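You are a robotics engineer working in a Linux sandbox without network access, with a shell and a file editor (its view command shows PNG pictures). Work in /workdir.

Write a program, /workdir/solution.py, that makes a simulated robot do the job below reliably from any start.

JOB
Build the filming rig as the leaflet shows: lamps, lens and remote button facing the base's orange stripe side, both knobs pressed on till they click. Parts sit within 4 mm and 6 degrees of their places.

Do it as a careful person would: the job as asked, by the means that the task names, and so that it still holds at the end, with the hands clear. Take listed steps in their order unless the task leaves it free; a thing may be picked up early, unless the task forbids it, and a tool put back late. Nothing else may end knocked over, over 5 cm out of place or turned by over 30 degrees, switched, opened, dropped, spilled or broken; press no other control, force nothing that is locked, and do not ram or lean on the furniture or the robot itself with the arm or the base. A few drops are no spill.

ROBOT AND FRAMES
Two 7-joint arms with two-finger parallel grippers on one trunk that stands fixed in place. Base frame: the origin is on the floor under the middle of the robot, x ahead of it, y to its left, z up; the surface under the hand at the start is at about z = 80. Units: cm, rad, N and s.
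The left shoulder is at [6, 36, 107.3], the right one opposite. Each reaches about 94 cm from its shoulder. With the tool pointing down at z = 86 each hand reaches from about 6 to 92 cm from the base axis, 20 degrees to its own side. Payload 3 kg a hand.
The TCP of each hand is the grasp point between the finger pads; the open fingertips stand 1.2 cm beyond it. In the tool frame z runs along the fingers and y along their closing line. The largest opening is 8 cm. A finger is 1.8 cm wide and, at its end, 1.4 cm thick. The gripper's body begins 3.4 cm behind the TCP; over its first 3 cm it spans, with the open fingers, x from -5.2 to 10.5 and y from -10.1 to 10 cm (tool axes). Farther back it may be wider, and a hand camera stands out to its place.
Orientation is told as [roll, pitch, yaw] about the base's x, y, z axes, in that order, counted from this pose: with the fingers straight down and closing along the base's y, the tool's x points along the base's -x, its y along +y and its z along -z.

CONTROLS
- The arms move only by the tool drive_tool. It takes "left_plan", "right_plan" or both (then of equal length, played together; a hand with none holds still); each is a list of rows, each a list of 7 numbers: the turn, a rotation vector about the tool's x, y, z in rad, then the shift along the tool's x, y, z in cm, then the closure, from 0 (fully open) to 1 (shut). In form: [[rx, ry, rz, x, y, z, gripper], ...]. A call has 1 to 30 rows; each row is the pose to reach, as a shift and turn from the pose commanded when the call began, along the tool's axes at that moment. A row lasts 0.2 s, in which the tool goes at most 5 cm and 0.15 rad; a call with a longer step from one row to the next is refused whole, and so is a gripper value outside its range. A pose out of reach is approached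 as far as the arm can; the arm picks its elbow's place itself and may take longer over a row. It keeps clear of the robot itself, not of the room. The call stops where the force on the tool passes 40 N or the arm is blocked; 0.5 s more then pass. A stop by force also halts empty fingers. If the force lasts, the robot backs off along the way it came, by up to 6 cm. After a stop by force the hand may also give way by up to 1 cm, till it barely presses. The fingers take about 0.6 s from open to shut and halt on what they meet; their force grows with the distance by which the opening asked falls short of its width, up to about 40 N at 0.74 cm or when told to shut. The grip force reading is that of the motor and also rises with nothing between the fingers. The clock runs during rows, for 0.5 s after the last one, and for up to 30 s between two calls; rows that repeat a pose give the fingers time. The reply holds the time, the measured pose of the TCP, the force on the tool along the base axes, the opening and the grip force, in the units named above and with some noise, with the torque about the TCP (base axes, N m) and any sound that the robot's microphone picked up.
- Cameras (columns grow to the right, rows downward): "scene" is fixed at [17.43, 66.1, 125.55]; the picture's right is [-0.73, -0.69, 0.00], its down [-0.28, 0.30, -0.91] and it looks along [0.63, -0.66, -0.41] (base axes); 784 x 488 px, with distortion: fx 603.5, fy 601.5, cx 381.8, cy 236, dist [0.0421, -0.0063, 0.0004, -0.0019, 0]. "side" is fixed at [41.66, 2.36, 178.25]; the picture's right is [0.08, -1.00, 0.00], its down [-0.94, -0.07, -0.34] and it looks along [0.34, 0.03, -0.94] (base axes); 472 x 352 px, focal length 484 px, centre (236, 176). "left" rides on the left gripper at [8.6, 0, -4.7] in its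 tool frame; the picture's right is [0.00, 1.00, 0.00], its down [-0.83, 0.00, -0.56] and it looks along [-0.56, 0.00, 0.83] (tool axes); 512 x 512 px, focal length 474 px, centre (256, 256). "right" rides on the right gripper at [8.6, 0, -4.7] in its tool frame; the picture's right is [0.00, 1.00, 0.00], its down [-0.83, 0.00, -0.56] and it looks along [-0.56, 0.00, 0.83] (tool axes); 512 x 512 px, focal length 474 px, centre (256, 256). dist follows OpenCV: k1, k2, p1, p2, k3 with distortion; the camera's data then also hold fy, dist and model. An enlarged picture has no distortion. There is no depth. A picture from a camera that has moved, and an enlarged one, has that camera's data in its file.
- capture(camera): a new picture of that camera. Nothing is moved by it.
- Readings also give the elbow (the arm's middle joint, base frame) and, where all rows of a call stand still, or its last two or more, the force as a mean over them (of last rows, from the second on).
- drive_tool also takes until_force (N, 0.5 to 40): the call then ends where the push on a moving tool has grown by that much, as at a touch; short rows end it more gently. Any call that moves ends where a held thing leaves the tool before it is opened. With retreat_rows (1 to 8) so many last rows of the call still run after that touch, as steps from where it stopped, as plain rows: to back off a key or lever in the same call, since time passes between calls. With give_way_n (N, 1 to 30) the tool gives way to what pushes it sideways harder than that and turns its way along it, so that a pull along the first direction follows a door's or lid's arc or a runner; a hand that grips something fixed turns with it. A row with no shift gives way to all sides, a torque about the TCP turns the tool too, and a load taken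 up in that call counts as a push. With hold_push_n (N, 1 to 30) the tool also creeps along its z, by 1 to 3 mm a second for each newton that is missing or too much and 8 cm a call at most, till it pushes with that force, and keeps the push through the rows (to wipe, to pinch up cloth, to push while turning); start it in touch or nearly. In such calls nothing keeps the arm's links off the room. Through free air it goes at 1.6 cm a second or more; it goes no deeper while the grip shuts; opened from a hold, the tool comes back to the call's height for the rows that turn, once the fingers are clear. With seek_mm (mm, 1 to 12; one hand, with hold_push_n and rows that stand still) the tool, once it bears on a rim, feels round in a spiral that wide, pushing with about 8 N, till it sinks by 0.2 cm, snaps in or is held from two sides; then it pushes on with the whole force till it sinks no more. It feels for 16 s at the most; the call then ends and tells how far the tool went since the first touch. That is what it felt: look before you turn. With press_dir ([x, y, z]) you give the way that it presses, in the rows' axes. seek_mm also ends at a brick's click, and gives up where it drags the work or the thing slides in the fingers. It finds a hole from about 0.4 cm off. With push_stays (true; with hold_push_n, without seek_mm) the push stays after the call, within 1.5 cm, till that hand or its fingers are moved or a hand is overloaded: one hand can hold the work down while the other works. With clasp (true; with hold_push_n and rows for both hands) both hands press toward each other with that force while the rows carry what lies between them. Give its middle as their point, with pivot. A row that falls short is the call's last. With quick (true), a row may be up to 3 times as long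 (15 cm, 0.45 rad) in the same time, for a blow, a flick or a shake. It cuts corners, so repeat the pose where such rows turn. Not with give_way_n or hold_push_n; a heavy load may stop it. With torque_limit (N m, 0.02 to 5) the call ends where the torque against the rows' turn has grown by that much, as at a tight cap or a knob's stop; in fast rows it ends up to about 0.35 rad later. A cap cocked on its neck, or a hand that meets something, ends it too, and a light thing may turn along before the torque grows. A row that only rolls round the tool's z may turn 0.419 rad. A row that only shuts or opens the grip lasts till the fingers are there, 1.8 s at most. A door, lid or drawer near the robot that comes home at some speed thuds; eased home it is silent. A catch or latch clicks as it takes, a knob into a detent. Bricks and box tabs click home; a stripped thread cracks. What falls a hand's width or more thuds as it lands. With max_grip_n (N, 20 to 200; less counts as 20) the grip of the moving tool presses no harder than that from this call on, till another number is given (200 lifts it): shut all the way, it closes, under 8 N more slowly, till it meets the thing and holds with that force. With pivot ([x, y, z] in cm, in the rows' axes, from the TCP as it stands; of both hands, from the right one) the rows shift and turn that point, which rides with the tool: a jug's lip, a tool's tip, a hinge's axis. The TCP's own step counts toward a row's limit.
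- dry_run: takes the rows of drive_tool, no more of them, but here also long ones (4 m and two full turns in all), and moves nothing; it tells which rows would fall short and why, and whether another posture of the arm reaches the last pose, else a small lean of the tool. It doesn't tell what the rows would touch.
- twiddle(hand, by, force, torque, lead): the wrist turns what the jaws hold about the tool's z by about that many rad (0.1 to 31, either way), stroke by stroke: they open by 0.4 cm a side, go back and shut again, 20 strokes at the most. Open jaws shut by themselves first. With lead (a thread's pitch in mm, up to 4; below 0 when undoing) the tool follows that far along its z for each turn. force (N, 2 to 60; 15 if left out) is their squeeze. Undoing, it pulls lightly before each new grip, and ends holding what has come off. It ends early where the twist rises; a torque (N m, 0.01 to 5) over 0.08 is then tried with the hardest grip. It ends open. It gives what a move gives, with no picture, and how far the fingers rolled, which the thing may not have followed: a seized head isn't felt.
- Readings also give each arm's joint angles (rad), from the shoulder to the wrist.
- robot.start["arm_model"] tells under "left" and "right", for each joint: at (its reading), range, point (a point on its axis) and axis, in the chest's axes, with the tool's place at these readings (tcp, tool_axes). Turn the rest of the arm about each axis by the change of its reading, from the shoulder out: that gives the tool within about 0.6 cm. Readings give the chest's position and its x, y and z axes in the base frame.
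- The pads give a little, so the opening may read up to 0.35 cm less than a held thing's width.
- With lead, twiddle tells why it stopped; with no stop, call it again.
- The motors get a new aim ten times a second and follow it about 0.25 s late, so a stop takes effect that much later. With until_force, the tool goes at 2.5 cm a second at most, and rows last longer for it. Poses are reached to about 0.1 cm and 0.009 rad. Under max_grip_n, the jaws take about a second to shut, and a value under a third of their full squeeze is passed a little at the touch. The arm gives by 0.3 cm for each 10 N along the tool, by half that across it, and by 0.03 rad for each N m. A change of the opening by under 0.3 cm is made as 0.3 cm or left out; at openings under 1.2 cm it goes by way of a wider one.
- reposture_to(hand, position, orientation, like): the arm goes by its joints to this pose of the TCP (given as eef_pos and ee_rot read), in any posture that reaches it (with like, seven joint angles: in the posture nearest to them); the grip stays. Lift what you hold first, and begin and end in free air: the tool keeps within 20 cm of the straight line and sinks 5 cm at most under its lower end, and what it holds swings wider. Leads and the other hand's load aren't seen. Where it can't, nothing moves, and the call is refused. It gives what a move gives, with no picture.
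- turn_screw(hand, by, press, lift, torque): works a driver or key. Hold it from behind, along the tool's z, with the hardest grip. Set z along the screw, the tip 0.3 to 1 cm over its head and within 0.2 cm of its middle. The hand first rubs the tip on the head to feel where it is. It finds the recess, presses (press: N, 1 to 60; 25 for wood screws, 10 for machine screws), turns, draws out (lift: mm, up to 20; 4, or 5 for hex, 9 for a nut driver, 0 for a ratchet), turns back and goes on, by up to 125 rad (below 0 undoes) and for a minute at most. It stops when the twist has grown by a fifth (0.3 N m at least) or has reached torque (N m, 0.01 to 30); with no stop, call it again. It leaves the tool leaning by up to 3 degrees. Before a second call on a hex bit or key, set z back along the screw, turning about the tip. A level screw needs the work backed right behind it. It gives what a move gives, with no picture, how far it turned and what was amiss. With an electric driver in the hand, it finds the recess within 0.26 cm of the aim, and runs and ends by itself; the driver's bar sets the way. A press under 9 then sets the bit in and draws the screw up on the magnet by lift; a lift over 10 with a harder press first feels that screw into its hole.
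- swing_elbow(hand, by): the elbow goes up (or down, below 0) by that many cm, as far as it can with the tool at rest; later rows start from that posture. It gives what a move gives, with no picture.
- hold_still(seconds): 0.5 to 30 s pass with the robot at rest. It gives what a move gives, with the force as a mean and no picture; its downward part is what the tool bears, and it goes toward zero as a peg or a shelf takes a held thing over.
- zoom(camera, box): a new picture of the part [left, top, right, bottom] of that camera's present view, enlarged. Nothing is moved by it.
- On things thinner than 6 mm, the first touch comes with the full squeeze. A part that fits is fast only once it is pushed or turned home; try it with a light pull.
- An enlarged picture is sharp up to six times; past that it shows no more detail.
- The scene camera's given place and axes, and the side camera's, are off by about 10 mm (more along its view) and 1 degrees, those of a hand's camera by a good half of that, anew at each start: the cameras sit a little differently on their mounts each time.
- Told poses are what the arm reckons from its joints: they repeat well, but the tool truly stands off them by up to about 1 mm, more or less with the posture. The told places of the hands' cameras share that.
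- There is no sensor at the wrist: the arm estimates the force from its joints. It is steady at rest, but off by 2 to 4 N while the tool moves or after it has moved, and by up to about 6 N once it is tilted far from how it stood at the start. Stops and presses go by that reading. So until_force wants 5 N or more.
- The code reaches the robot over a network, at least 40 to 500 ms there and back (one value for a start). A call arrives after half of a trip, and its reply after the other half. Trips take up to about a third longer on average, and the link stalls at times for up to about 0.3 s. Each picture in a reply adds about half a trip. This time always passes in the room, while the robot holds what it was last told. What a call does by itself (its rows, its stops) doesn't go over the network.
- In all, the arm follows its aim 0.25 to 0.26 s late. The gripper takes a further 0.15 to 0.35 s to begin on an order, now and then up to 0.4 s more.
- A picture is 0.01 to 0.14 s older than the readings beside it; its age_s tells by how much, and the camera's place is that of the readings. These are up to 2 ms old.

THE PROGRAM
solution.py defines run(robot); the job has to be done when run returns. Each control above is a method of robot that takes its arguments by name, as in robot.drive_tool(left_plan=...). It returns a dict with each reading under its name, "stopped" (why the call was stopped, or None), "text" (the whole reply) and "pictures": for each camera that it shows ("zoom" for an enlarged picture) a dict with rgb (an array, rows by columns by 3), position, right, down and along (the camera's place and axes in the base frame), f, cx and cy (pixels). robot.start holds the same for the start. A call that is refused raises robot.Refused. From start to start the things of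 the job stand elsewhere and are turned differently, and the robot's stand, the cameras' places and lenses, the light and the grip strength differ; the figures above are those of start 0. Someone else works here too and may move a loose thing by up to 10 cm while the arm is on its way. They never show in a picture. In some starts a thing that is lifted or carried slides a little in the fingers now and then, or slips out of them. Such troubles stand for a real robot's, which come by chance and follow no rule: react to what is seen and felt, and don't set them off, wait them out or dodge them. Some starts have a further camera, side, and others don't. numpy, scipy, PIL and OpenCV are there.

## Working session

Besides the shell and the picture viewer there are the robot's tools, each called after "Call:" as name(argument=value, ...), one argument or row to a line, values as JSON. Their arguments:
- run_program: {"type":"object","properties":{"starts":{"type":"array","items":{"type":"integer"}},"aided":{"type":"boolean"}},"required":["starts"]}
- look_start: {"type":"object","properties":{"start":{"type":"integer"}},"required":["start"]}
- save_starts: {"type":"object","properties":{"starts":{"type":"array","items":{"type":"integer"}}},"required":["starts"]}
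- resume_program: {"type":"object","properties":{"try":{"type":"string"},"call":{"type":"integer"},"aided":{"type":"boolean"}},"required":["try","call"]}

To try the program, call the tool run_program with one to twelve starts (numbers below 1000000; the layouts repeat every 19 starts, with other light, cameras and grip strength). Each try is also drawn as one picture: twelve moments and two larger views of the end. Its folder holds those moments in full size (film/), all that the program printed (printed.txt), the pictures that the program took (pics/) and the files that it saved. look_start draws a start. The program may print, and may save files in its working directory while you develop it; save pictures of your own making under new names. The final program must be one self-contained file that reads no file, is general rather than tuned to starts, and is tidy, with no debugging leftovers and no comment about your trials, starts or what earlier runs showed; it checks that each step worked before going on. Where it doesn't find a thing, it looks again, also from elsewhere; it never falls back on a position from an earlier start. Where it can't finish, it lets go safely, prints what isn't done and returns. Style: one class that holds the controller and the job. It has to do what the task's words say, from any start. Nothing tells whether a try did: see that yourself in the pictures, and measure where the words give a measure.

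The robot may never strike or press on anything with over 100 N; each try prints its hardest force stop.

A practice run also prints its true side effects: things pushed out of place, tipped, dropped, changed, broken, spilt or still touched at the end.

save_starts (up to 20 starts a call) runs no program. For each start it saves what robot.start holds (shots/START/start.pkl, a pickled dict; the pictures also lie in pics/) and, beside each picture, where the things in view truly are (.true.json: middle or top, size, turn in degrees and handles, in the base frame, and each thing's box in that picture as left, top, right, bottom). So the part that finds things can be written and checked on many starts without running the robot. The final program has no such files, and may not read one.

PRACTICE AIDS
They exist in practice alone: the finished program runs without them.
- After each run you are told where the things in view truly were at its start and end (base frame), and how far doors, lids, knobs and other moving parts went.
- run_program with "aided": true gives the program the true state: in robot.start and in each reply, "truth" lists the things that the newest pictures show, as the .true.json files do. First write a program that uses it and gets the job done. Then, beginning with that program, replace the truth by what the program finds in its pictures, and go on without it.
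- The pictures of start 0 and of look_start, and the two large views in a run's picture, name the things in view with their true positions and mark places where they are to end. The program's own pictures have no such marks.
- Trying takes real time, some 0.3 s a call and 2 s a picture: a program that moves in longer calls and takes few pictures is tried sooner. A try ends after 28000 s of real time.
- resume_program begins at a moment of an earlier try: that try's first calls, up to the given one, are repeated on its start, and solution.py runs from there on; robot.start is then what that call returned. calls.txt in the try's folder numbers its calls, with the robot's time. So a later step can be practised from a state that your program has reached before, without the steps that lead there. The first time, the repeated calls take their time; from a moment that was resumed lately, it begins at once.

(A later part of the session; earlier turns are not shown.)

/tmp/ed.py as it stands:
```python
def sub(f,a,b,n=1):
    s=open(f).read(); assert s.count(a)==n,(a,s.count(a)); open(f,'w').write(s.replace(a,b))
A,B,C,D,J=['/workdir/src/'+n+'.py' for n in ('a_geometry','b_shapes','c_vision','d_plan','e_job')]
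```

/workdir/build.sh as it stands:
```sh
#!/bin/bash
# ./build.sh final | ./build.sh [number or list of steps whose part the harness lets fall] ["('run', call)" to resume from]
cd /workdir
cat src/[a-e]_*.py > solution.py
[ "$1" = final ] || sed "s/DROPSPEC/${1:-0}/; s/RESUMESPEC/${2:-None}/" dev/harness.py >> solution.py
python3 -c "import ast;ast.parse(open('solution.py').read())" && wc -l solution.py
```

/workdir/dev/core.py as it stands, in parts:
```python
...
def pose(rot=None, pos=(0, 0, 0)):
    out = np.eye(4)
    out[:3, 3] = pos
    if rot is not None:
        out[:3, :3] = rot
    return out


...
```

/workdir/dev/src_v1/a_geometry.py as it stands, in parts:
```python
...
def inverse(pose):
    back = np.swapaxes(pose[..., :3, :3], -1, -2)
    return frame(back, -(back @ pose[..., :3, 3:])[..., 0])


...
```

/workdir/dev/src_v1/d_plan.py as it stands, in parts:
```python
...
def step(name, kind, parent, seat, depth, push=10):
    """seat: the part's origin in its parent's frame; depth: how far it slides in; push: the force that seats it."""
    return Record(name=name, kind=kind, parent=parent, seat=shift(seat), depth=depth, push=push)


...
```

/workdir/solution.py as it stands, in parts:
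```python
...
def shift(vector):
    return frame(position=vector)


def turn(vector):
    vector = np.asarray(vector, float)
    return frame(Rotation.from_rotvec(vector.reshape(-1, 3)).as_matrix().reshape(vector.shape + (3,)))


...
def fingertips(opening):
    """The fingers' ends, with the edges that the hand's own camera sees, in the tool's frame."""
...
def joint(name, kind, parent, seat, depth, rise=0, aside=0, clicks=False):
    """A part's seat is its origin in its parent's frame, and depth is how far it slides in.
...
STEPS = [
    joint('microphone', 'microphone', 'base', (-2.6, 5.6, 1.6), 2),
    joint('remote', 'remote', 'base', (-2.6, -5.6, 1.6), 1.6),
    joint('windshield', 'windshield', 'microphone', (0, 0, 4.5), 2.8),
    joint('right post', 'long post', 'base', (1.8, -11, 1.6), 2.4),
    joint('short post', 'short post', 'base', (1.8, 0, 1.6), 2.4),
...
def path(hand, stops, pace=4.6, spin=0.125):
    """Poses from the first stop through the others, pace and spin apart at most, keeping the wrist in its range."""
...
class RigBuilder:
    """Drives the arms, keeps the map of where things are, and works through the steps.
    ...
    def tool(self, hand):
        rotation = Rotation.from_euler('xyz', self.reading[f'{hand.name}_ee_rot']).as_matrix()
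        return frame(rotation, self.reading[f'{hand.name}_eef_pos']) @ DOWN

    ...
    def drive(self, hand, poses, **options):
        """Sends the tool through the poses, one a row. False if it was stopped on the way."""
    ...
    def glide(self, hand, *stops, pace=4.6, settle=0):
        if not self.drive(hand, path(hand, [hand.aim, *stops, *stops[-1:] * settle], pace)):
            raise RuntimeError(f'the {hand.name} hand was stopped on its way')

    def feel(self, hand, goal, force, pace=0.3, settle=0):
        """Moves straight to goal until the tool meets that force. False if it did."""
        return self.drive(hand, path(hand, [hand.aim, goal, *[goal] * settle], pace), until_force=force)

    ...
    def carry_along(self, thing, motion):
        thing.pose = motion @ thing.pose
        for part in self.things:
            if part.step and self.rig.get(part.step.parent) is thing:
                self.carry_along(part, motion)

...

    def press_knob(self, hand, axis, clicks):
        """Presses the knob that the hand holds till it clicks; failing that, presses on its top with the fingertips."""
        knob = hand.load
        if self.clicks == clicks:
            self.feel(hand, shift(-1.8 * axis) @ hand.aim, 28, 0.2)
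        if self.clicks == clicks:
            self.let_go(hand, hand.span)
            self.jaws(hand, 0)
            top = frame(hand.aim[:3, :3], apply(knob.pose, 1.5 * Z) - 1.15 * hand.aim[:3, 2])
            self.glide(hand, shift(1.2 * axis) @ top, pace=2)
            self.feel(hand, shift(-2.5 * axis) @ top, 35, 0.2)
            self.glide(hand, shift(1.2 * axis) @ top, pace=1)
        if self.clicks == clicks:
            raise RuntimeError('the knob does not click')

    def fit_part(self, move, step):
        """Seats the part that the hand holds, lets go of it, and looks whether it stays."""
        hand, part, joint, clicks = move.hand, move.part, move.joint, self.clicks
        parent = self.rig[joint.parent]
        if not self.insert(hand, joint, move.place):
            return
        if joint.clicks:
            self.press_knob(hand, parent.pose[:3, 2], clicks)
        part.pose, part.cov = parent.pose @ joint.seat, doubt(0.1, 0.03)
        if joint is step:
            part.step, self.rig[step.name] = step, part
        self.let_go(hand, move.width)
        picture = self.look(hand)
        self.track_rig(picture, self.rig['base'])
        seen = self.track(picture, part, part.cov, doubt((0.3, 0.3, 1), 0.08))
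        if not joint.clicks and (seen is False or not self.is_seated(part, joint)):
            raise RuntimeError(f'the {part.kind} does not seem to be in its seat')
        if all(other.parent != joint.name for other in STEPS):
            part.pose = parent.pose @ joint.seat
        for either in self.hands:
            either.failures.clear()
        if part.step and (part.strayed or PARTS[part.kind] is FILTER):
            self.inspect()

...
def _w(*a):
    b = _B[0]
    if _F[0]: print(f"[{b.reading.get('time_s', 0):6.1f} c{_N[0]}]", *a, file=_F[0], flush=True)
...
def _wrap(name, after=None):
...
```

```bash
cd /workdir; sed -n '/PLAN right knob/,/INSPECTED/p' runs/024_start163/trace.txt | grep -v "obs \(remote\|windshield\|cradle\|camera\|battery\|.* filter\)" | cut -c1-250 | head -90; grep -c "until_force': 35" runs/02[134]*/trace.txt | tr '\n' ' '
```

```text
[ 659.2 c287] PLAN right knob left cost 2.2 w1.8  [0.  0.  1.7] [ -1. -15.] -4 28.5 -> [ -0. -12.] 0 3.1 cpu 3.0
[ 659.2 c288] drive l 10  [60.55, 41.12, 88.89] F [-2.4, -0.2, 0.5] w 3.07 j [0.0, 0.2, -0.1, 2.4, 0.2, 0.3, -0.3] 
[ 662.1 c289] picture 81
[ 662.1 c289]   obs knob q0.78 s1.00 d[ 0.05 -0.    0.03] [ 0.1 -0.8 -0. ] sd[0.1  0.02 0.08]
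[ 662.1 c289]   obs knob q0.78 s1.00 d[ 0.08 -0.    0.  ] [ 0.1 -0.8 -0. ] sd[0.14 0.02 0.12]
[ 662.1 c290] drive l 2  [61.8, 41.06, 84.58] F [-0.6, -0.1, 2.4] w 3.07 j [-0.0, 0.4, -0.0, 2.3, 0.3, 0.2, -0.4] 
[ 664.3 c291] drive l 6 {'until_force': 10} [62.46, 40.95, 82.13] F [-1.5, 1.8, 1.2] w 3.07 j [-0.0, 0.4, -0.0, 2.3, 0.3, 0.1, -0.4] 
[ 666.1 c292] drive l 1  [62.45, 40.95, 82.12] F [-1.7, 1.8, 1.4] w 1.7 j [-0.0, 0.4, -0.0, 2.3, 0.3, 0.1, -0.4] 
[ 667.3 c293] drive l 2  [62.44, 40.97, 84.64] F [-1.9, -1.7, 1.6] w 1.7 j [-0.0, 0.4, -0.0, 2.3, 0.3, 0.2, -0.4] 
[ 668.3 c293] < take True
[ 668.3 c294] drive l 19  [75.18, -5.87, 104.06] F [-3.5, 1.1, 1.5] w 1.7 j [0.5, 0.9, 0.1, 0.9, -0.2, 1.2, 0.6] 
[ 673.2 c295] picture 82
[ 673.2 c295]   obs knob q0.88 s0.31 d[0.06 0.01 0.13] [ 0.1  0.1 -0. ] sd[0.1  0.02 0.05]
[ 673.2 c295]   obs base q0.65 s0.11 d[-0.01 -0.1   0.  ] [-0. -0.  0.] sd[0.02 0.02 0.05]
[ 673.2 c295]   obs lamp q0.90 s0.70 d[ 0.02 -0.05  0.04] [0.2 0.1 0.3] sd[0.03 0.01 0.04]
[ 673.2 c296] drive l 10 {'until_force': 10} [74.86, -5.97, 100.54] F [-3.4, -1.4, 1.2] w 1.7 j [0.5, 0.8, 0.1, 1.0, -0.2, 1.1, 0.6] 
[ 677.4 c297] picture 83
[ 677.4 c297]   obs knob q0.95 s0.31 d[-0.  0.  0.] [ 0.   0.1 -0. ] sd[0.1  0.02 0.04]
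[ 677.4 c297]   obs base q0.78 s0.20 d[-0.05 -0.11  0.06] [-0. -0. -0.] sd[0.02 0.02 0.04]
[ 677.4 c297]   obs base q0.76 s0.20 d[-0.06 -0.12  0.06] [-0.  -0.   0.1] sd[0.03 0.02 0.04]
[ 677.4 c297]   obs lamp q0.89 s0.58 d[ 0.02  0.11 -0.06] [-0.1 -0.  -0.1] sd[0.03 0.01 0.03]
[ 677.4 c298] drive l 10 {'until_force': 8} [74.63, -6.07, 98.88] F [-2.5, -1.4, 2.6] w 1.7 j [0.5, 0.8, 0.1, 1.1, -0.2, 1.1, 0.7] stopped in row 10 (left hand): the force on the to
[ 682.2 c298] < insert True
[ 682.2 c299] drive l 10 {'until_force': 28} [74.64, -6.08, 98.69] F [-1.1, -1.1, 23.1] w 1.7 j [0.5, 0.8, 0.1, 1.1, -0.2, 1.0, 0.7]  heard: snap
[ 684.8 c299] < press_knob 
[ 684.8 c300] drive l 1  [74.68, -5.98, 98.57] F [-1.8, 0.0, 2.0] w 3.0 j [0.5, 0.8, 0.1, 1.1, -0.2, 1.1, 0.7] 
[ 686.1 c301] drive l 6  [73.15, -5.98, 105.47] F [-0.2, -0.3, 0.3] w 3.0 j [0.5, 0.7, 0.1, 1.1, -0.2, 1.2, 0.7] 
[ 687.9 c302] picture 84
[ 687.9 c302]   obs base q0.75 s0.21 d[ 0.04 -0.02  0.03] [-0. -0.  0.] sd[0.02 0.02 0.04]
[ 687.9 c302]   obs base q0.75 s0.19 d[ 0.04 -0.03  0.02] [-0.  -0.   0.4] sd[0.02 0.02 0.04]
[ 687.9 c302]   obs knob q0.67 s0.59 d[ 0.   -0.01 -0.  ] [ 0.1 -0.3 -0. ] sd[0.08 0.03 0.06]
[ 687.9 c302]   obs knob q0.68 s0.58 d[ 0.05 -0.01 -0.03] [ 0.2 -1.1 -0. ] sd[0.2  0.04 0.16]
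[ 687.9 c302] DONE right knob [0. 0. 0.] [0. 0. 0.] abs [74.68 -5.99 97.94] [-0.2  2.9  0.1]
[ 687.9 c303] PLAN left knob left cost 1.3 w1.8  [0.  0.  1.7] [ 0. -0.] -6 17.9 -> [0. 3.] 0 6.6 cpu 1.7
[ 687.9 c304] drive l 18  [68.49, 41.04, 89.05] F [-2.2, 0.1, 2.0] w 3.0 j [-0.0, 0.5, -0.1, 1.9, 0.0, 0.8, -0.2] 
[ 696.3 c305] picture 85
[ 696.3 c305]   obs knob q0.79 s1.00 d[ 0.01 -0.03  0.02] [ 0.  -0.8 -0. ] sd[0.07 0.02 0.11]
[ 696.3 c305]   obs knob q0.79 s1.00 d[ 0.   -0.03  0.03] [ 0.  -0.9  0. ] sd[0.1  0.02 0.14]
[ 696.3 c306] drive l 2  [68.51, 41.08, 84.73] F [-1.1, 0.6, 1.2] w 3.0 j [-0.0, 0.5, -0.0, 1.9, 0.0, 0.7, -0.2] 
[ 698.5 c307] drive l 6 {'until_force': 10} [68.46, 41.06, 82.1] F [-2.4, 1.0, 0.8] w 3.0 j [-0.0, 0.6, -0.0, 1.9, 0.0, 0.6, -0.2] 
[ 700.3 c308] drive l 1  [68.48, 41.05, 82.13] F [-2.3, 0.5, 0.6] w 1.7 j [-0.0, 0.6, -0.0, 1.9, 0.0, 0.6, -0.2] 
[ 701.6 c309] drive l 2  [68.46, 41.06, 84.61] F [-1.2, -0.4, 0.9] w 1.7 j [-0.0, 0.5, -0.0, 1.9, 0.0, 0.7, -0.2] 
[ 702.6 c309] < take True
[ 702.6 c310] drive l 14  [75.22, 15.84, 104.13] F [-1.6, 1.6, 1.6] w 1.7 j [0.2, 0.6, 0.1, 1.2, -0.0, 1.3, 0.3] 
[ 706.4 c311] picture 86
[ 706.4 c311]   obs knob q0.68 s0.37 d[ 0.06 -0.01  0.12] [-0.1  0.4  0. ] sd[0.09 0.02 0.07]
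[ 706.4 c311]   obs knob q0.71 s0.35 d[ 0.03 -0.01  0.14] [-0.1  0.8  0. ] sd[0.24 0.02 0.25]
[ 706.4 c311]   obs knob q0.67 s0.37 d[ 0.03 -0.01  0.13] [-0.1  1.   0. ] sd[0.25 0.02 0.26]
[ 706.4 c311]   obs base q0.73 s0.23 d[-0.02 -0.02  0.06] [ 0.  -0.  -0.1] sd[0.01 0.02 0.05]
[ 706.4 c311]   obs base q0.73 s0.23 d[-0.03 -0.02  0.05] [ 0.  -0.  -0.2] sd[0.02 0.02 0.05]
[ 706.4 c311]   obs lamp q0.83 s0.70 d[ 0.03  0.12 -0.06] [-0.2  0.3  0.4] sd[0.02 0.01 0.04]
[ 706.4 c311]   obs lamp q0.84 s0.70 d[ 0.03  0.13 -0.05] [-0.1  0.3  0.5] sd[0.03 0.01 0.06]
[ 706.4 c312] drive l 10 {'until_force': 10} [75.0, 16.01, 100.56] F [-0.6, 1.0, 2.9] w 1.7 j [0.2, 0.6, 0.1, 1.3, -0.0, 1.2, 0.3] 
[ 712.1 c313] picture 87
[ 712.1 c313]   obs knob q0.85 s0.37 d[-0.01  0.    0.01] [-0.1  0.2  0. ] sd[0.08 0.02 0.06]
[ 712.1 c313]   obs knob q0.84 s0.37 d[-0.02  0.    0.01] [-0.1  0.4  0. ] sd[0.23 0.02 0.24]
[ 712.1 c313]   obs knob q0.84 s0.37 d[-0.01  0.    0.01] [-0.1  0.5  0. ] sd[0.24 0.02 0.25]
[ 712.1 c313]   obs base q0.74 s0.25 d[-0.01  0.04 -0.03] [-0. -0. -0.] sd[0.02 0.02 0.04]
[ 712.1 c313]   obs base q0.72 s0.24 d[-0.    0.03  0.01] [ 0.  -0.  -0.2] sd[0.02 0.02 0.04]
[ 712.1 c313]   obs lamp q0.88 s0.65 d[ 0.03 -0.01  0.01] [ 0.1  0.2 -0. ] sd[0.03 0.01 0.03]
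[ 712.1 c314] drive l 10 {'until_force': 8} [74.87, 16.05, 98.76] F [-2.0, 1.6, 3.7] w 1.7 j [0.2, 0.6, 0.1, 1.3, -0.0, 1.2, 0.3] stopped in row 10 (left hand): the force on the to
[ 717.3 c314] < insert True
[ 717.3 c315] drive l 10 {'until_force': 28} [74.98, 15.95, 98.59] F [-3.1, -0.2, 26.7] w 1.7 j [0.2, 0.6, 0.1, 1.4, -0.0, 1.2, 0.3]  heard: snap
[ 719.9 c315] < press_knob 
[ 719.9 c316] drive l 1  [74.95, 15.9, 98.54] F [-1.4, -0.5, 0.8] w 3.0 j [0.2, 0.6, 0.0, 1.4, -0.0, 1.2, 0.3] 
[ 721.3 c317] drive l 6  [75.24, 15.94, 105.61] F [0.0, -1.4, 1.3] w 3.0 j [0.2, 0.6, 0.1, 1.2, -0.0, 1.4, 0.3] 
[ 723.1 c318] picture 88
[ 723.1 c318]   obs base q0.68 s0.22 d[ 0.   -0.01  0.05] [ 0. -0. -0.] sd[0.02 0.02 0.05]
[ 723.1 c318]   obs base q0.65 s0.22 d[ 0.01 -0.01  0.04] [ 0.  -0.  -0.3] sd[0.02 0.02 0.05]
[ 723.1 c318]   obs knob q0.73 s0.78 d[-0.02  0.01 -0.03] [-0.2 -0.4  0. ] sd[0.06 0.02 0.08]
[ 723.1 c318]   obs knob q0.73 s0.78 d[ 0.07  0.01 -0.14] [-0.1 -1.9 -0. ] sd[0.14 0.02 0.19]
[ 723.1 c318] DONE left knob [0. 0. 0.] [-0.  0. -0.] abs [74.86 15.96 97.96] [ 0.   3.7 -0.2]
[ 723.1 c319] drive l 10  [64.68, 18.69, 114.23] F [-2.0, 0.7, 2.9] w 7.96 j [0.1, 0.2, 0.2, 1.7, -0.0, 1.3, -0.6] 
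[ 728.2 c320] picture 89
[ 728.2 c321] drive l 16  [64.99, -9.15, 114.32] F [-2.6, -2.1, 1.7] w 7.96 j [0.6, 0.8, 0.1, 0.8, -0.1, 1.6, 1.5] 
[ 732.9 c322] picture 90
[ 732.9 c322]   obs base q0.67 s0.68 d[ 0.04  0.04 -0.13] [-0.  -0.   0.1] sd[0.02 0.02 0.04]
[ 732.9 c322]   obs base q0.67 s0.68 d[ 0.04  0.04 -0.12] [-0.  -0.   0.1] sd[0.02 0.03 0.05]
[ 732.9 c322]   obs base q0.64 s0.63 d[ 0.05 -0.08 -0.04] [0.  0.  0.1] sd[0.02 0.02 0.05]
[ 732.9 c322]   obs base q0.63 s0.60 d[ 0.06 -0.09 -0.04] [0.  0.  0.2] sd[0.02 0.03 0.05]
[ 732.9 c322]   obs lamp q0.69 s0.60 d[-0.02  0.09 -0.  ] [-0.2  0.3  0.3] sd[0.04 0.07 0.06]
[ 732.9 c322]   obs lamp q0.68 s0.60 d[-0.11  0.28  0.13] [0.1 0.4 0.5] sd[0.06 0.13 0.11]
[ 732.9 c322]   obs lamp q0.70 s0.66 d[ 0.03 -0.13  0.03] [-0.1  0.1 -0.7] sd[0.04 0.03 0.07]
[ 732.9 c322]   obs lamp q0.70 s0.66 d[-0.01 -0.16  0.1 ] [-0.1  0.  -0.7] sd[0.07 0.04 0.11]
[ 732.9 c322]   obs lamp q0.66 s0.66 d[-0.04  0.1   0.02] [ 0.3 -0.1  0.4] sd[0.04 0.03 0.07]
[ 732.9 c322]   obs lamp q0.66 s0.66 d[-0.12  0.15  0.14] [ 0.3 -0.2  0.4] sd[0.07 0.04 0.11]
[ 732.9 c322]   obs lamp q0.67 s0.60 d[ 0.05 -0.12 -0.  ] [-0.2 -0.1 -1.2] sd[0.04 0.07 0.06]
[ 732.9 c322]   obs lamp q0.65 s0.61 d[-0.04 -0.33  0.16] [-0.2 -0.2 -1.4] sd[0.06 0.13 0.11]
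[ 732.9 c322] INSPECTED open [] lost []
runs/021_start42/trace.txt:0 runs/021_start45/trace.txt:0 runs/021_start46/trace.txt:0 runs/021_start48/trace.txt:0 runs/021_start51/trace.txt:0 runs/021_start52/trace.txt:0 runs/021_start53/trace.txt:0 runs/021_start55/trace.txt:0 runs/023_start135/trace.txt:0 runs/023_start142/trace.txt:0 runs/023_start144/trace.txt:0 runs/023_start145/trace.txt:0 runs/023_start148/trace.txt:0 runs/023_start151/trace.txt:0 runs/024_start152/trace.txt:0 runs/024_start153/trace.txt:0 runs/024_start156/trace.txt:0 runs/024_start163/trace.txt:0 runs/024_start167/trace.txt:0 runs/024_start169/trace.txt:0 
```

```bash
cd /workdir; cp -r src src_024; cat > /tmp/e3.py <<'E'
exec(open('/tmp/ed.py').read())
sub(J,'''    def press_knob(self, hand, axis, clicks):
        """Presses the knob that the hand holds till it clicks; failing that, presses on its top with the fingertips."""
        knob = hand.load
''','''    def press_knob(self, hand, lamp, clicks):
        """Presses the knob that the hand holds till it clicks; failing that, presses on its top with the fingertips."""
        knob, axis = hand.load, lamp.pose[:3, 2]
''')
sub(J,'''            self.glide(hand, shift(1.2 * axis) @ top, pace=1)
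        if self.clicks == clicks:
            raise RuntimeError('the knob does not click')
''','''        if self.clicks == clicks:
            raise RuntimeError('the knob does not click')

    def straighten(self, hand, lamp):
        """Sets a lamp upright by its knob: it sags back under the battery, but stays up once it bears its filter."""
        upright = self.rig['base'].pose @ self.rig[lamp.step.parent].step.seat @ lamp.step.seat
        motion = upright @ inverse(lamp.pose)
        self.feel(hand, shift(upright[:3, :3] @ [-0.1, 0, -0.2]) @ motion @ hand.aim, 20, 0.2, settle=2)
        self.carry_along(lamp, motion)
''')
sub(J,'''            self.press_knob(hand, parent.pose[:3, 2], clicks)
''','''            self.press_knob(hand, parent, clicks)
            self.straighten(hand, parent)
''')
E
python3 /tmp/e3.py; cat > dev/quick.py <<'E'

_ONLY = ('right post', 'right lamp', 'right battery', 'blue filter', 'right knob')
RigBuilder.open_steps = lambda self: [s for s in STEPS if s.name not in self.rig and s.name in _ONLY]
def _linger(b, n):
    for _ in range(n):
        b.reading = b.robot.hold_still(seconds=30)
        tr = b.robot.zoom(camera=b.working.name, box=[0, 0, 512, 512])['truth']; tr = tr['things'] if isinstance(tr, dict) else tr
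        _w('LINGER', [(x['name'], x['centre'], x['tilt']) for x in tr if x['name'] in ('lamp head', 'long post', 'lamp knob', 'blue filter') and x['centre'][2] > 87])
_wrap('fit_part', lambda b, r, t, m, s: _linger(b, {'right battery': 2, 'right knob': 5}.get(s.name, 0)))
E
./build.sh; cat dev/quick.py >> solution.py
```

```text
1832 solution.py
```

Call:
run_program(
  starts=[3,17,13],
  aided=true,
)

```text
start 3: the program ran to its end; ended at 583 s after 150 calls; force stops 0; side effects: none; picture: runs/025_start3/film.png
truly, at the start (base frame, cm): rig base middle [67.3, 5.0, 82.5], turned -90.0 degrees; long post middle [57.3, 25.5, 86.4], turned -90.0 degrees; long post middle [69.3, 25.5, 86.4], turned -90.0 degrees; short post middle [63.3, 25.5, 84.4], turned -90.0 degrees; lamp head middle [58.0, 34.0, 84.0], turned -90.0 degrees; battery pack middle [56.8, -25.0, 83.1], turned -90.0 degrees; orange filter middle [72.0, -16.5, 84.8], turned -90.0 degrees; lamp head middle [68.0, 34.0, 84.0], turned -90.0 degrees; battery pack middle [56.8, -31.0, 83.1], turned -90.0 degrees; blue filter middle [65.5, -16.5, 84.8], turned -90.0 degrees; camera cradle middle [76.8, 36.0, 82.2], turned -90.0 degrees; pocket camera middle [64.9, -28.0, 82.8], turned -90.0 degrees; stick microphone middle [75.3, 25.5, 84.5], turned -90.0 degrees; microphone windshield middle [73.8, -28.0, 82.6], turned -90.0 degrees; shutter remote middle [58.8, -16.5, 83.5], turned -90.0 degrees; lamp knob middle [57.3, 41.0, 81.2], turned -90.0 degrees
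truly, at the end (base frame, cm): rig base middle [67.3, 5.0, 82.5], turned -90.0 degrees; long post middle [57.3, 25.5, 86.4], turned -90.0 degrees; long post middle [69.2, -6.0, 87.6], turned -90.0 degrees; short post middle [63.3, 25.5, 84.4], turned -90.0 degrees; lamp head middle [58.0, 34.0, 84.0], turned -90.0 degrees; battery pack middle [46.5, 5.1, 82.6], turned -135.0 degrees; orange filter middle [72.1, -16.5, 84.8], turned -90.0 degrees; lamp head middle [70.0, -6.1, 94.4], turned -90.0 degrees; battery pack middle [71.6, -6.0, 93.8], turned -90.0 degrees; blue filter middle [68.0, -6.1, 95.3], turned -90.0 degrees; camera cradle middle [76.8, 36.0, 82.2], turned -90.0 degrees; pocket camera middle [64.9, -28.0, 82.8], turned -90.0 degrees; stick microphone middle [75.3, 25.5, 84.5], turned -90.0 degrees; microphone windshield middle [73.8, -28.0, 82.6], turned -90.0 degrees; shutter remote middle [58.8, -16.5, 83.5], turned -90.0 degrees; lamp knob middle [57.3, 41.0, 81.2], turned -90.0 degrees
The rig is built.
time 583.3 done 5

start 17: the program ran to its end; ended at 803 s after 214 calls; force stops 0; side effects: none; picture: runs/025_start17/film.png
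truly, at the start (base frame, cm): rig base middle [77.3, -5.0, 82.5], turned -90.0 degrees; long post middle [67.3, 15.5, 86.4], turned -90.0 degrees; long post middle [79.3, 15.5, 86.4], turned -90.0 degrees; short post middle [73.3, 15.5, 84.4], turned -90.0 degrees; lamp head middle [68.0, 24.0, 84.0], turned -90.0 degrees; battery pack middle [57.3, -25.2, 82.6], turned -33.0 degrees; orange filter middle [82.0, -26.5, 84.8], turned -90.0 degrees; lamp head middle [78.0, 24.0, 84.0], turned -90.0 degrees; battery pack middle [53.8, -34.1, 82.6], turned 151.0 degrees; blue filter middle [75.5, -26.5, 84.8], turned -90.0 degrees; camera cradle middle [86.8, 26.0, 82.2], turned -90.0 degrees; pocket camera middle [74.9, -38.0, 82.8], turned -90.0 degrees; stick microphone middle [85.3, 15.5, 84.5], turned -90.0 degrees; microphone windshield middle [83.8, -38.0, 82.6], turned -90.0 degrees; shutter remote middle [68.8, -26.5, 83.5], turned -90.0 degrees; lamp knob middle [67.3, 31.0, 81.2], turned -90.0 degrees
truly, at the end (base frame, cm): rig base middle [77.3, -5.0, 82.5], turned -90.0 degrees; long post middle [79.2, -16.0, 87.6], turned -90.0 degrees; long post middle [79.3, 15.5, 86.4], turned -90.0 degrees; short post middle [73.3, 15.5, 84.4], turned -90.0 degrees; lamp head middle [80.0, -16.0, 94.4], turned -90.0 degrees; battery pack middle [57.9, -19.9, 81.0], turned -11.0 degrees; orange filter middle [82.1, -26.5, 84.8], turned -90.0 degrees; lamp head middle [78.0, 24.0, 84.0], turned -90.0 degrees; battery pack middle [81.6, -16.0, 93.8], turned 90.0 degrees; blue filter middle [77.9, -16.0, 95.3], turned -90.0 degrees; camera cradle middle [86.8, 26.0, 82.2], turned -90.0 degrees; pocket camera middle [74.9, -38.0, 82.8], turned -90.0 degrees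; stick microphone middle [85.3, 15.5, 84.5], turned -90.0 degrees; microphone windshield middle [83.8, -38.0, 82.6], turned -90.0 degrees; shutter remote middle [68.8, -26.5, 83.5], turned -90.0 degrees; lamp knob middle [79.6, -16.0, 97.9], turned -136.0 degrees
Setback: the battery slipped out of the fingers.
Setback: the fingers missed the knob.
The rig is built.
time 803.2 done 5

start 13: the program ran to its end; ended at 561 s after 152 calls; force stops 0; side effects: none; picture: runs/025_start13/film.png
truly, at the start (base frame, cm): rig base middle [77.3, 5.0, 82.5], turned -90.0 degrees; long post middle [67.3, 25.5, 86.4], turned -90.0 degrees; long post middle [79.3, 25.5, 86.4], turned -90.0 degrees; short post middle [73.3, 25.5, 84.4], turned -90.0 degrees; lamp head middle [68.0, 34.0, 84.0], turned -90.0 degrees; battery pack middle [66.8, -25.0, 83.1], turned -90.0 degrees; orange filter middle [82.0, -16.5, 84.8], turned -90.0 degrees; lamp head middle [78.0, 34.0, 84.0], turned -90.0 degrees; battery pack middle [66.8, -31.0, 83.1], turned -90.0 degrees; blue filter middle [75.5, -16.5, 84.8], turned -90.0 degrees; camera cradle middle [86.8, 36.0, 82.2], turned -90.0 degrees; pocket camera middle [74.9, -28.0, 82.8], turned -90.0 degrees; stick microphone middle [85.3, 25.5, 84.5], turned -90.0 degrees; microphone windshield middle [83.8, -28.0, 82.6], turned -90.0 degrees; shutter remote middle [68.8, -16.5, 83.5], turned -90.0 degrees; lamp knob middle [67.3, 41.0, 81.2], turned -90.0 degrees
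truly, at the end (base frame, cm): rig base middle [77.3, 5.0, 82.5], turned -90.0 degrees; long post middle [79.1, -6.0, 87.6], turned -90.0 degrees; long post middle [79.3, 25.5, 86.4], turned -90.0 degrees; short post middle [73.3, 25.5, 84.4], turned -90.0 degrees; lamp head middle [79.8, -6.1, 94.4], turned -90.0 degrees; battery pack middle [81.3, -6.1, 93.9], turned -90.0 degrees; orange filter middle [82.1, -16.5, 84.8], turned -90.0 degrees; lamp head middle [78.0, 34.0, 84.0], turned -90.0 degrees; battery pack middle [66.8, -31.0, 83.1], turned -90.0 degrees; blue filter middle [77.6, -6.1, 95.2], turned -90.0 degrees; camera cradle middle [86.8, 36.0, 82.2], turned -90.0 degrees; pocket camera middle [74.9, -28.0, 82.8], turned -90.0 degrees; stick microphone middle [85.3, 25.5, 84.5], turned -90.0 degrees; microphone windshield middle [83.8, -28.0, 82.6], turned -90.0 degrees; shutter remote middle [68.9, -16.5, 83.5], turned -90.0 degrees; lamp knob middle [67.3, 41.0, 81.2], turned -90.0 degrees
The rig is built.
time 560.8 done 5
```

```bash
cd /workdir; for s in 3 17 13; do sed -n '/PLAN right battery/,$p' runs/025_start$s/trace.txt | grep -E "LINGER|PLAN|EXC in adv" | cut -c1-220;  tac runs/025_start$s/trace.txt | sed '/< insert/q' | tac | grep -E "drive|trk" | head -9 | cut -c1-200; echo; done
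```

```text
[ 167.3 c59] PLAN right battery right cost 3.9 w1.6 STATION [47.  5. 80.] [0.  0.  4.2] [0. 0.] 90 28.6 -> [ 0. -0.] 45 23.0 cpu 7.2
[ 191.9 c73] PLAN right battery right cost 1.3 w3.8  [0.7 0.  4.3] [0. 0.] 0 28.8 -> [0. 0.] -1 7.5 cpu 1.7
[ 260.6 c89] LINGER [('long post', [69.2, -6.0, 87.6], 1), ('lamp head', [69.9, -6.1, 94.4], 2)]
[ 292.0 c91] LINGER [('long post', [69.2, -6.0, 87.6], 1), ('lamp head', [69.9, -6.1, 94.4], 2)]
[ 292.0 c92] PLAN blue filter right cost 2.1 w0.3  [0.  0.  7.9] [-0.  4.] 90 16.4 -> [-0.  0.] 89 10.8 cpu 1.5
[ 372.0 c119] PLAN right knob left cost 1.6 w1.8  [0.  0.  1.7] [-0. -7.] -3 25.3 -> [-0. -4.] 0 4.5 cpu 4.0
[ 439.6 c137] LINGER [('long post', [69.2, -6.0, 87.6], 1), ('lamp head', [70.0, -6.1, 94.4], 3), ('blue filter', [68.0, -6.1, 95.3], 4)]
[ 471.0 c139] LINGER [('long post', [69.2, -6.0, 87.6], 1), ('lamp head', [70.0, -6.1, 94.4], 3), ('blue filter', [68.0, -6.1, 95.3], 4)]
[ 502.4 c141] LINGER [('long post', [69.2, -6.0, 87.6], 1), ('lamp head', [70.0, -6.1, 94.4], 3), ('blue filter', [68.0, -6.1, 95.3], 4)]
[ 533.8 c143] LINGER [('long post', [69.2, -6.0, 87.6], 1), ('lamp head', [70.0, -6.1, 94.4], 3), ('blue filter', [68.0, -6.1, 95.3], 4)]
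[ 565.3 c145] LINGER [('long post', [69.2, -6.0, 87.6], 1), ('lamp head', [70.0, -6.1, 94.4], 3), ('blue filter', [68.0, -6.1, 95.3], 4)]
[ 398.5 c131] drive l 10 {'until_force': 28} [69.64, -6.16, 98.62] F [1.8, 1.0, 25.5] w 1.7 j [0.4, 0.8, 0.3, 1.2, -0.3, 1.2, 0.7]  heard: snap
[ 401.4 c132] drive l 5 {'until_force': 20} [69.16, -6.18, 98.62] F [1.7, 2.3, 28.3] w 1.7 j [0.4, 0.7, 0.3, 1.3, -0.3, 1.1, 0.8] 
[ 403.3 c133] drive l 1  [69.15, -6.12, 98.58] F [2.1, 0.0, -0.1] w 3.0 j [0.4, 0.7, 0.3, 1.3, -0.3, 1.1, 0.8] 
[ 404.8 c134] drive l 6  [68.24, -6.14, 105.47] F [1.0, -0.4, 0.1] w 3.0 j [0.4, 0.6, 0.3, 1.2, -0.3, 1.2, 0.7] 
[ 406.9 c135]   trk base True err [ 0.02 -0.    0.05] tilt 0/0
[ 406.9 c135]   trk knob True err [ 12.17 -47.05  16.94] tilt 0/1 BIG
[ 565.3 c146] drive l 10  [59.26, 19.48, 113.68] F [-0.3, 0.4, 0.5] w 7.97 j [-0.1, -0.0, 0.4, 1.9, 0.0, 1.2, -0.6] 
[ 569.0 c148] drive l 16  [59.36, -9.54, 113.77] F [1.4, 0.2, 0.3] w 7.97 j [0.4, 0.5, 0.4, 1.2, -0.2, 1.5, 1.7] 
[ 574.2 c149]   trk base True err [ 0.05 -0.08 -0.02] tilt 0/0

[ 171.6 c73] PLAN right battery right cost 1.8 w3.8  [0.7 0.  4.3] [ 6. -4.] 57 29.4 -> [-0. -7.] -1 4.0 cpu 1.6
[ 186.2 c80] EXC in advance RuntimeError('the battery slipped out of the fingers')
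[ 262.2 c102] PLAN right battery right cost 1.8 w3.8  [0.7 0.  4.3] [ 6. -3.] 61 33.6 -> [-0. -7.] -1 4.0 cpu 3.7
[ 354.5 c118] LINGER [('long post', [79.2, -16.0, 87.6], 0), ('lamp head', [79.9, -16.0, 94.4], 1)]
[ 385.4 c120] LINGER [('long post', [79.2, -16.0, 87.6], 0), ('lamp head', [79.9, -16.0, 94.4], 1)]
[ 385.4 c121] PLAN blue filter right cost 2.2 w0.3  [0.  0.  7.9] [-0.  4.] 90 8.8 -> [-0.  0.] 89 5.0 cpu 1.5
[ 466.9 c148] PLAN right knob left cost 3.8 w1.8 STATION [58. 17. 80.] [0.  0.  1.7] [-0. -0.] -7 19.1 -> [ 0. -0.] -30 24.7 cpu 11.2
[ 478.1 c155] EXC in advance RuntimeError('the fingers missed the knob')
[ 487.8 c161] PLAN right knob left cost 3.8 w1.8 STATION [58. 17. 80.] [0.  0.  1.7] [-0. -0.] 23 18.9 -> [ 0. -0.] -30 24.7 cpu 10.9
[ 582.0 c179] PLAN right knob right cost 2.7 w1.8  [0.  0.  1.7] [  5. -14.] 18 1.0 -> [ -0. -12.] 0 7.5 cpu 7.5
[ 661.5 c201] LINGER [('long post', [79.2, -16.0, 87.6], 1), ('lamp head', [80.0, -16.0, 94.4], 3), ('blue filter', [77.9, -16.0, 95.3], 3), ('lamp knob', [79.6, -16.0, 97.9], 3)]
[ 692.4 c203] LINGER [('long post', [79.2, -16.0, 87.6], 1), ('lamp head', [80.0, -16.0, 94.4], 3), ('blue filter', [77.9, -16.0, 95.3], 3), ('lamp knob', [79.6, -16.0, 97.9], 3)]
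[ 723.3 c205] LINGER [('long post', [79.2, -16.0, 87.6], 1), ('lamp head', [80.0, -16.0, 94.4], 3), ('blue filter', [77.9, -16.0, 95.3], 3), ('lamp knob', [79.6, -16.0, 97.9], 3)]
[ 754.1 c207] LINGER [('long post', [79.2, -16.0, 87.6], 1), ('lamp head', [80.0, -16.0, 94.4], 3), ('blue filter', [77.9, -16.0, 95.3], 3), ('lamp knob', [79.6, -16.0, 97.9], 3)]
[ 785.0 c209] LINGER [('long post', [79.2, -16.0, 87.6], 1), ('lamp head', [80.0, -16.0, 94.4], 3), ('blue filter', [77.9, -16.0, 95.3], 3), ('lamp knob', [79.6, -16.0, 97.9], 3)]
[ 607.6 c191] drive r 10 {'until_force': 28} [79.93, -16.0, 98.49] F [0.4, -1.6, 22.1] w 1.71 j [-0.0, 0.7, 0.4, 1.4, -0.4, 0.9, 0.5]  heard: snap
[ 610.2 c192] drive r 6 {'until_force': 20} [79.25, -15.98, 98.49] F [3.2, -2.1, 26.3] w 1.71 j [-0.0, 0.7, 0.4, 1.5, -0.4, 0.8, 0.5] 
[ 612.1 c193] drive r 1  [79.23, -16.03, 98.51] F [3.1, -0.8, 3.6] w 3.0 j [-0.0, 0.7, 0.4, 1.5, -0.4, 0.8, 0.5] 
[ 613.4 c194] drive r 6  [77.39, -15.99, 105.2] F [2.7, 1.0, 0.7] w 3.0 j [-0.1, 0.5, 0.4, 1.5, -0.4, 0.9, 0.5] 
[ 615.3 c195]   trk base True err [ 0.04 -0.07 -0.02] tilt 0/0
[ 615.3 c195]   trk knob True err [-0.17 -0.03  0.19] tilt 3/1
[ 615.3 c196] drive r 10  [67.45, 6.94, 112.76] F [1.9, -0.4, 0.5] w 8.02 j [0.4, 0.8, 0.4, 0.8, -0.2, 1.6, 1.6] 
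[ 620.7 c198] drive r 16  [70.25, -19.12, 112.82] F [2.1, 0.5, -0.5] w 8.02 j [-0.2, 0.4, 0.6, 1.5, -0.2, 1.4, -0.5] 
[ 625.5 c199]   trk base True err [ 0.05 -0.09 -0.09] tilt 0/0

[ 162.8 c61] PLAN right battery right cost 5.7 w1.6 STATION [56. 16. 80.] [0.  0.  4.2] [-0. -0.] 90 19.0 -> [ 0. -0.] 135 8.3 cpu 5.3
[ 183.6 c75] PLAN right battery right cost 3.1 w3.8  [0.7 0.  4.6] [ 11. -11.] 45 12.4 -> [ -0. -15.] -1 3.4 cpu 6.8
[ 251.5 c91] LINGER [('long post', [79.2, -6.0, 87.6], 1), ('lamp head', [79.9, -6.1, 94.4], 1)]
[ 282.2 c93] LINGER [('long post', [79.2, -6.0, 87.6], 1), ('lamp head', [79.9, -6.1, 94.4], 1)]
[ 282.2 c94] PLAN blue filter right cost 2.7 w0.3  [ 0.  -0.8  7.9] [15.  4.] 89 8.2 -> [15. -0.] 89 4.3 cpu 1.3
[ 359.5 c121] PLAN right knob left cost 3.3 w1.8  [0.  0.  1.7] [ -1. -24.] -1 20.0 -> [ -1. -22.] -1 2.0 cpu 10.7
[ 420.6 c139] LINGER [('long post', [79.1, -6.0, 87.6], 0), ('lamp head', [79.8, -6.1, 94.4], 0), ('blue filter', [77.6, -6.1, 95.2], 0)]
[ 451.2 c141] LINGER [('long post', [79.1, -6.0, 87.6], 0), ('lamp head', [79.8, -6.1, 94.4], 0), ('blue filter', [77.6, -6.1, 95.2], 0)]
[ 481.9 c143] LINGER [('long post', [79.1, -6.0, 87.6], 0), ('lamp head', [79.8, -6.1, 94.4], 0), ('blue filter', [77.6, -6.1, 95.2], 0)]
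[ 512.6 c145] LINGER [('long post', [79.1, -6.0, 87.6], 0), ('lamp head', [79.8, -6.1, 94.4], 0), ('blue filter', [77.6, -6.1, 95.2], 0)]
[ 543.3 c147] LINGER [('long post', [79.1, -6.0, 87.6], 0), ('lamp head', [79.8, -6.1, 94.4], 0), ('blue filter', [77.6, -6.1, 95.2], 0)]
[ 381.6 c133] drive l 10 {'until_force': 28} [79.47, -6.21, 98.78] F [1.1, 0.5, 24.0] w 1.69 j [0.5, 0.9, 0.0, 0.9, -0.3, 0.9, 0.7]  heard: snap
[ 384.1 c134] drive l 5 {'until_force': 20} [79.13, -6.12, 98.79] F [2.1, 0.6, 26.5] w 1.69 j [0.5, 0.9, 0.0, 1.0, -0.3, 0.9, 0.7] 
[ 385.7 c135] drive l 1  [79.1, -6.13, 98.75] F [-0.1, -0.5, -0.4] w 2.99 j [0.6, 0.9, 0.0, 1.0, -0.3, 0.9, 0.7] 
[ 387.0 c136] drive l 6  [76.15, -6.14, 105.08] F [-0.1, -0.4, 0.1] w 2.99 j [0.6, 0.7, 0.0, 1.1, -0.3, 0.9, 0.7] 
[ 388.8 c137]   trk base None err [-0.09  0.04  0.  ] tilt 0/0
[ 388.8 c137]   trk knob True err [ 11.92 -47.05  16.77] tilt 0/1 BIG
[ 543.3 c148] drive l 11  [69.71, 18.75, 113.29] F [1.7, 0.1, -1.2] w 7.99 j [0.1, 0.3, 0.2, 1.5, -0.1, 1.4, -0.6] 
[ 546.5 c150] drive l 16  [67.26, -7.08, 113.1] F [0.5, -0.5, -0.5] w 7.99 j [0.6, 0.8, 0.0, 0.7, -0.0, 1.6, 1.5] 
[ 551.0 c151]   trk base True err [-0.05 -0.01 -0.04] tilt 0/0
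```

```bash
cd /workdir; cat > /tmp/e4.py <<'E'
exec(open('/tmp/ed.py').read())
s=open(J).read(); a=s.index('    def straighten('); b=s.index('    def fit_part(')
s=s[:a]+'''    def straighten(self, hand, lamp):
        """Sets a lamp upright by its knob, which the hand holds.

        It sags back under its battery unless its socket's rear wall bears on the post, so it is set down forward.
        """
        upright = self.rig['base'].pose @ self.rig[lamp.step.parent].step.seat @ lamp.step.seat
        ahead, up, tilt = np.transpose([(0.2, 0.4, 0.035), (0.2, -0.3, 0.035), (0.08, -0.3, 0.008)])[..., None]
        stops = upright @ shift(up * Z - ahead * X) @ turn(-tilt * Y) @ inverse(lamp.pose) @ self.tool(hand)
        hand.load = None
        self.drive(hand, path(hand, [hand.aim, self.tool(hand), *np.repeat(stops, 2, 0)], 0.4), until_force=25)
        self.carry_along(lamp, upright @ inverse(lamp.pose))

'''+s[b:]
open(J,'w').write(s)
sub(J,'''            self.press_knob(hand, parent, clicks)
            self.straighten(hand, parent)
''','''            self.press_knob(hand, parent, clicks)
''')
sub(J,'''            part.step, self.rig[step.name] = step, part
''','''            part.step, self.rig[step.name] = step, part
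        if joint.clicks and hand.load:
            self.straighten(hand, parent)
''')
E
python3 /tmp/e4.py; sed -i "s/{'right battery': 2, 'right knob': 5}/{'right knob': 2}/" dev/quick.py; ./build.sh; cat dev/quick.py >> solution.py
```

```text
1838 solution.py
```

Call:
run_program(
  starts=[3,16,7],
  aided=true,
)

```text
start 3: the program ran to its end; ended at 420 s after 140 calls; force stops 0; side effects: none; picture: runs/026_start3/film.png
truly, at the start (base frame, cm): rig base middle [67.3, 5.0, 82.5], turned -90.0 degrees; long post middle [57.3, 25.5, 86.4], turned -90.0 degrees; long post middle [69.3, 25.5, 86.4], turned -90.0 degrees; short post middle [63.3, 25.5, 84.4], turned -90.0 degrees; lamp head middle [58.0, 34.0, 84.0], turned -90.0 degrees; battery pack middle [56.8, -25.0, 83.1], turned -90.0 degrees; orange filter middle [72.0, -16.5, 84.8], turned -90.0 degrees; lamp head middle [68.0, 34.0, 84.0], turned -90.0 degrees; battery pack middle [56.8, -31.0, 83.1], turned -90.0 degrees; blue filter middle [65.5, -16.5, 84.8], turned -90.0 degrees; camera cradle middle [76.8, 36.0, 82.2], turned -90.0 degrees; pocket camera middle [64.9, -28.0, 82.8], turned -90.0 degrees; stick microphone middle [75.3, 25.5, 84.5], turned -90.0 degrees; microphone windshield middle [73.8, -28.0, 82.6], turned -90.0 degrees; shutter remote middle [58.8, -16.5, 83.5], turned -90.0 degrees; lamp knob middle [57.3, 41.0, 81.2], turned -90.0 degrees
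truly, at the end (base frame, cm): rig base middle [67.3, 5.0, 82.5], turned -90.0 degrees; long post middle [57.3, 25.5, 86.4], turned -90.0 degrees; long post middle [69.1, -6.0, 87.6], turned -90.0 degrees; short post middle [63.3, 25.5, 84.4], turned -90.0 degrees; lamp head middle [58.0, 34.0, 84.0], turned -90.0 degrees; battery pack middle [46.5, 5.1, 82.6], turned -135.0 degrees; orange filter middle [72.2, -16.6, 84.8], turned -91.0 degrees; lamp head middle [69.8, -6.0, 94.4], turned -90.0 degrees; battery pack middle [71.3, -6.0, 93.9], turned -90.0 degrees; blue filter middle [67.6, -6.1, 95.2], turned -90.0 degrees; camera cradle middle [76.8, 36.0, 82.2], turned -90.0 degrees; pocket camera middle [64.9, -28.0, 82.8], turned -90.0 degrees; stick microphone middle [75.3, 25.5, 84.5], turned -90.0 degrees; microphone windshield middle [73.8, -28.0, 82.6], turned -90.0 degrees; shutter remote middle [58.9, -16.5, 83.5], turned -90.0 degrees; lamp knob middle [57.3, 41.0, 81.2], turned -90.0 degrees
The rig is built.
time 420.2 done 5

start 16: the program ran to its end; ended at 452 s after 156 calls; force stops 0; side effects: none; picture: runs/026_start16/film.png
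truly, at the start (base frame, cm): rig base middle [77.3, 0.0, 82.5], turned -90.0 degrees; long post middle [67.3, 20.5, 86.4], turned -90.0 degrees; long post middle [79.3, 20.5, 86.4], turned -90.0 degrees; short post middle [73.3, 20.5, 84.4], turned -90.0 degrees; lamp head middle [68.0, 29.0, 84.0], turned -90.0 degrees; battery pack middle [66.8, -30.0, 83.1], turned -90.0 degrees; orange filter middle [82.0, -21.5, 84.8], turned -90.0 degrees; lamp head middle [78.0, 29.0, 84.0], turned -90.0 degrees; battery pack middle [54.4, -29.8, 82.6], turned 164.0 degrees; blue filter middle [75.5, -21.5, 84.8], turned -90.0 degrees; camera cradle middle [86.8, 31.0, 82.2], turned -90.0 degrees; pocket camera middle [74.9, -33.0, 82.8], turned -90.0 degrees; stick microphone middle [85.3, 20.5, 84.5], turned -90.0 degrees; microphone windshield middle [83.8, -33.0, 82.6], turned -90.0 degrees; shutter remote middle [68.8, -21.5, 83.5], turned -90.0 degrees; lamp knob middle [67.3, 36.0, 81.2], turned -90.0 degrees
truly, at the end (base frame, cm): rig base middle [77.3, 0.0, 82.5], turned -90.0 degrees; long post middle [79.1, -11.0, 87.6], turned -90.0 degrees; long post middle [79.3, 20.5, 86.4], turned -90.0 degrees; short post middle [73.3, 20.5, 84.4], turned -90.0 degrees; lamp head middle [79.8, -11.0, 94.4], turned -90.0 degrees; battery pack middle [81.3, -11.0, 93.9], turned -90.0 degrees; orange filter middle [82.1, -21.5, 84.8], turned -91.0 degrees; lamp head middle [78.0, 29.0, 84.0], turned -90.0 degrees; battery pack middle [54.4, -29.8, 82.6], turned 164.0 degrees; blue filter middle [77.7, -11.0, 95.2], turned -90.0 degrees; camera cradle middle [86.8, 31.0, 82.2], turned -90.0 degrees; pocket camera middle [74.9, -33.0, 82.8], turned -90.0 degrees;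 stick microphone middle [85.3, 20.5, 84.5], turned -90.0 degrees; microphone windshield middle [83.8, -33.0, 82.6], turned -90.0 degrees; shutter remote middle [68.8, -21.4, 83.5], turned -90.0 degrees; lamp knob middle [79.3, -11.0, 97.9], turned -155.0 degrees
The rig is built.
time 451.9 done 5

start 7: the program ran to its end; ended at 512 s after 151 calls; force stops 0; side effects: none; picture: runs/026_start7/film.png
truly, at the start (base frame, cm): rig base middle [67.3, -10.0, 82.5], turned -90.0 degrees; long post middle [57.3, 10.5, 86.4], turned -90.0 degrees; long post middle [69.3, 10.5, 86.4], turned -90.0 degrees; short post middle [63.3, 10.5, 84.4], turned -90.0 degrees; lamp head middle [44.8, 3.7, 83.5], turned 134.0 degrees; battery pack middle [36.6, -32.7, 82.6], turned -55.0 degrees; orange filter middle [72.0, -31.5, 84.8], turned -90.0 degrees; lamp head middle [68.0, 19.0, 84.0], turned -90.0 degrees; battery pack middle [56.8, -46.0, 83.1], turned -90.0 degrees; blue filter middle [65.5, -31.5, 84.8], turned -90.0 degrees; camera cradle middle [76.8, 21.0, 82.2], turned -90.0 degrees; pocket camera middle [64.9, -43.0, 82.8], turned -90.0 degrees; stick microphone middle [75.3, 10.5, 84.5], turned -90.0 degrees; microphone windshield middle [73.8, -43.0, 82.6], turned -90.0 degrees; shutter remote middle [58.8, -31.5, 83.5], turned -90.0 degrees; lamp knob middle [57.3, 26.0, 81.2], turned -90.0 degrees
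truly, at the end (base frame, cm): rig base middle [67.3, -10.0, 82.5], turned -90.0 degrees; long post middle [69.1, -21.0, 87.6], turned -180.0 degrees; long post middle [69.3, 10.5, 86.4], turned -90.0 degrees; short post middle [63.3, 10.5, 84.4], turned -90.0 degrees; lamp head middle [69.8, -21.0, 94.4], turned -90.0 degrees; battery pack middle [36.6, -32.7, 82.6], turned -55.0 degrees; orange filter middle [72.0, -31.5, 84.8], turned -90.0 degrees; lamp head middle [68.0, 19.0, 84.0], turned -90.0 degrees; battery pack middle [71.3, -21.0, 93.9], turned -90.0 degrees; blue filter middle [67.6, -21.1, 95.2], turned -90.0 degrees; camera cradle middle [76.8, 21.0, 82.2], turned -90.0 degrees; pocket camera middle [64.9, -43.0, 82.8], turned -90.0 degrees; stick microphone middle [75.3, 10.5, 84.5], turned -90.0 degrees; microphone windshield middle [73.8, -43.0, 82.6], turned -90.0 degrees; shutter remote middle [58.8, -31.5, 83.5], turned -90.0 degrees; lamp knob middle [69.3, -21.0, 97.9], turned -129.0 degrees
The rig is built.
time 512.0 done 5
```

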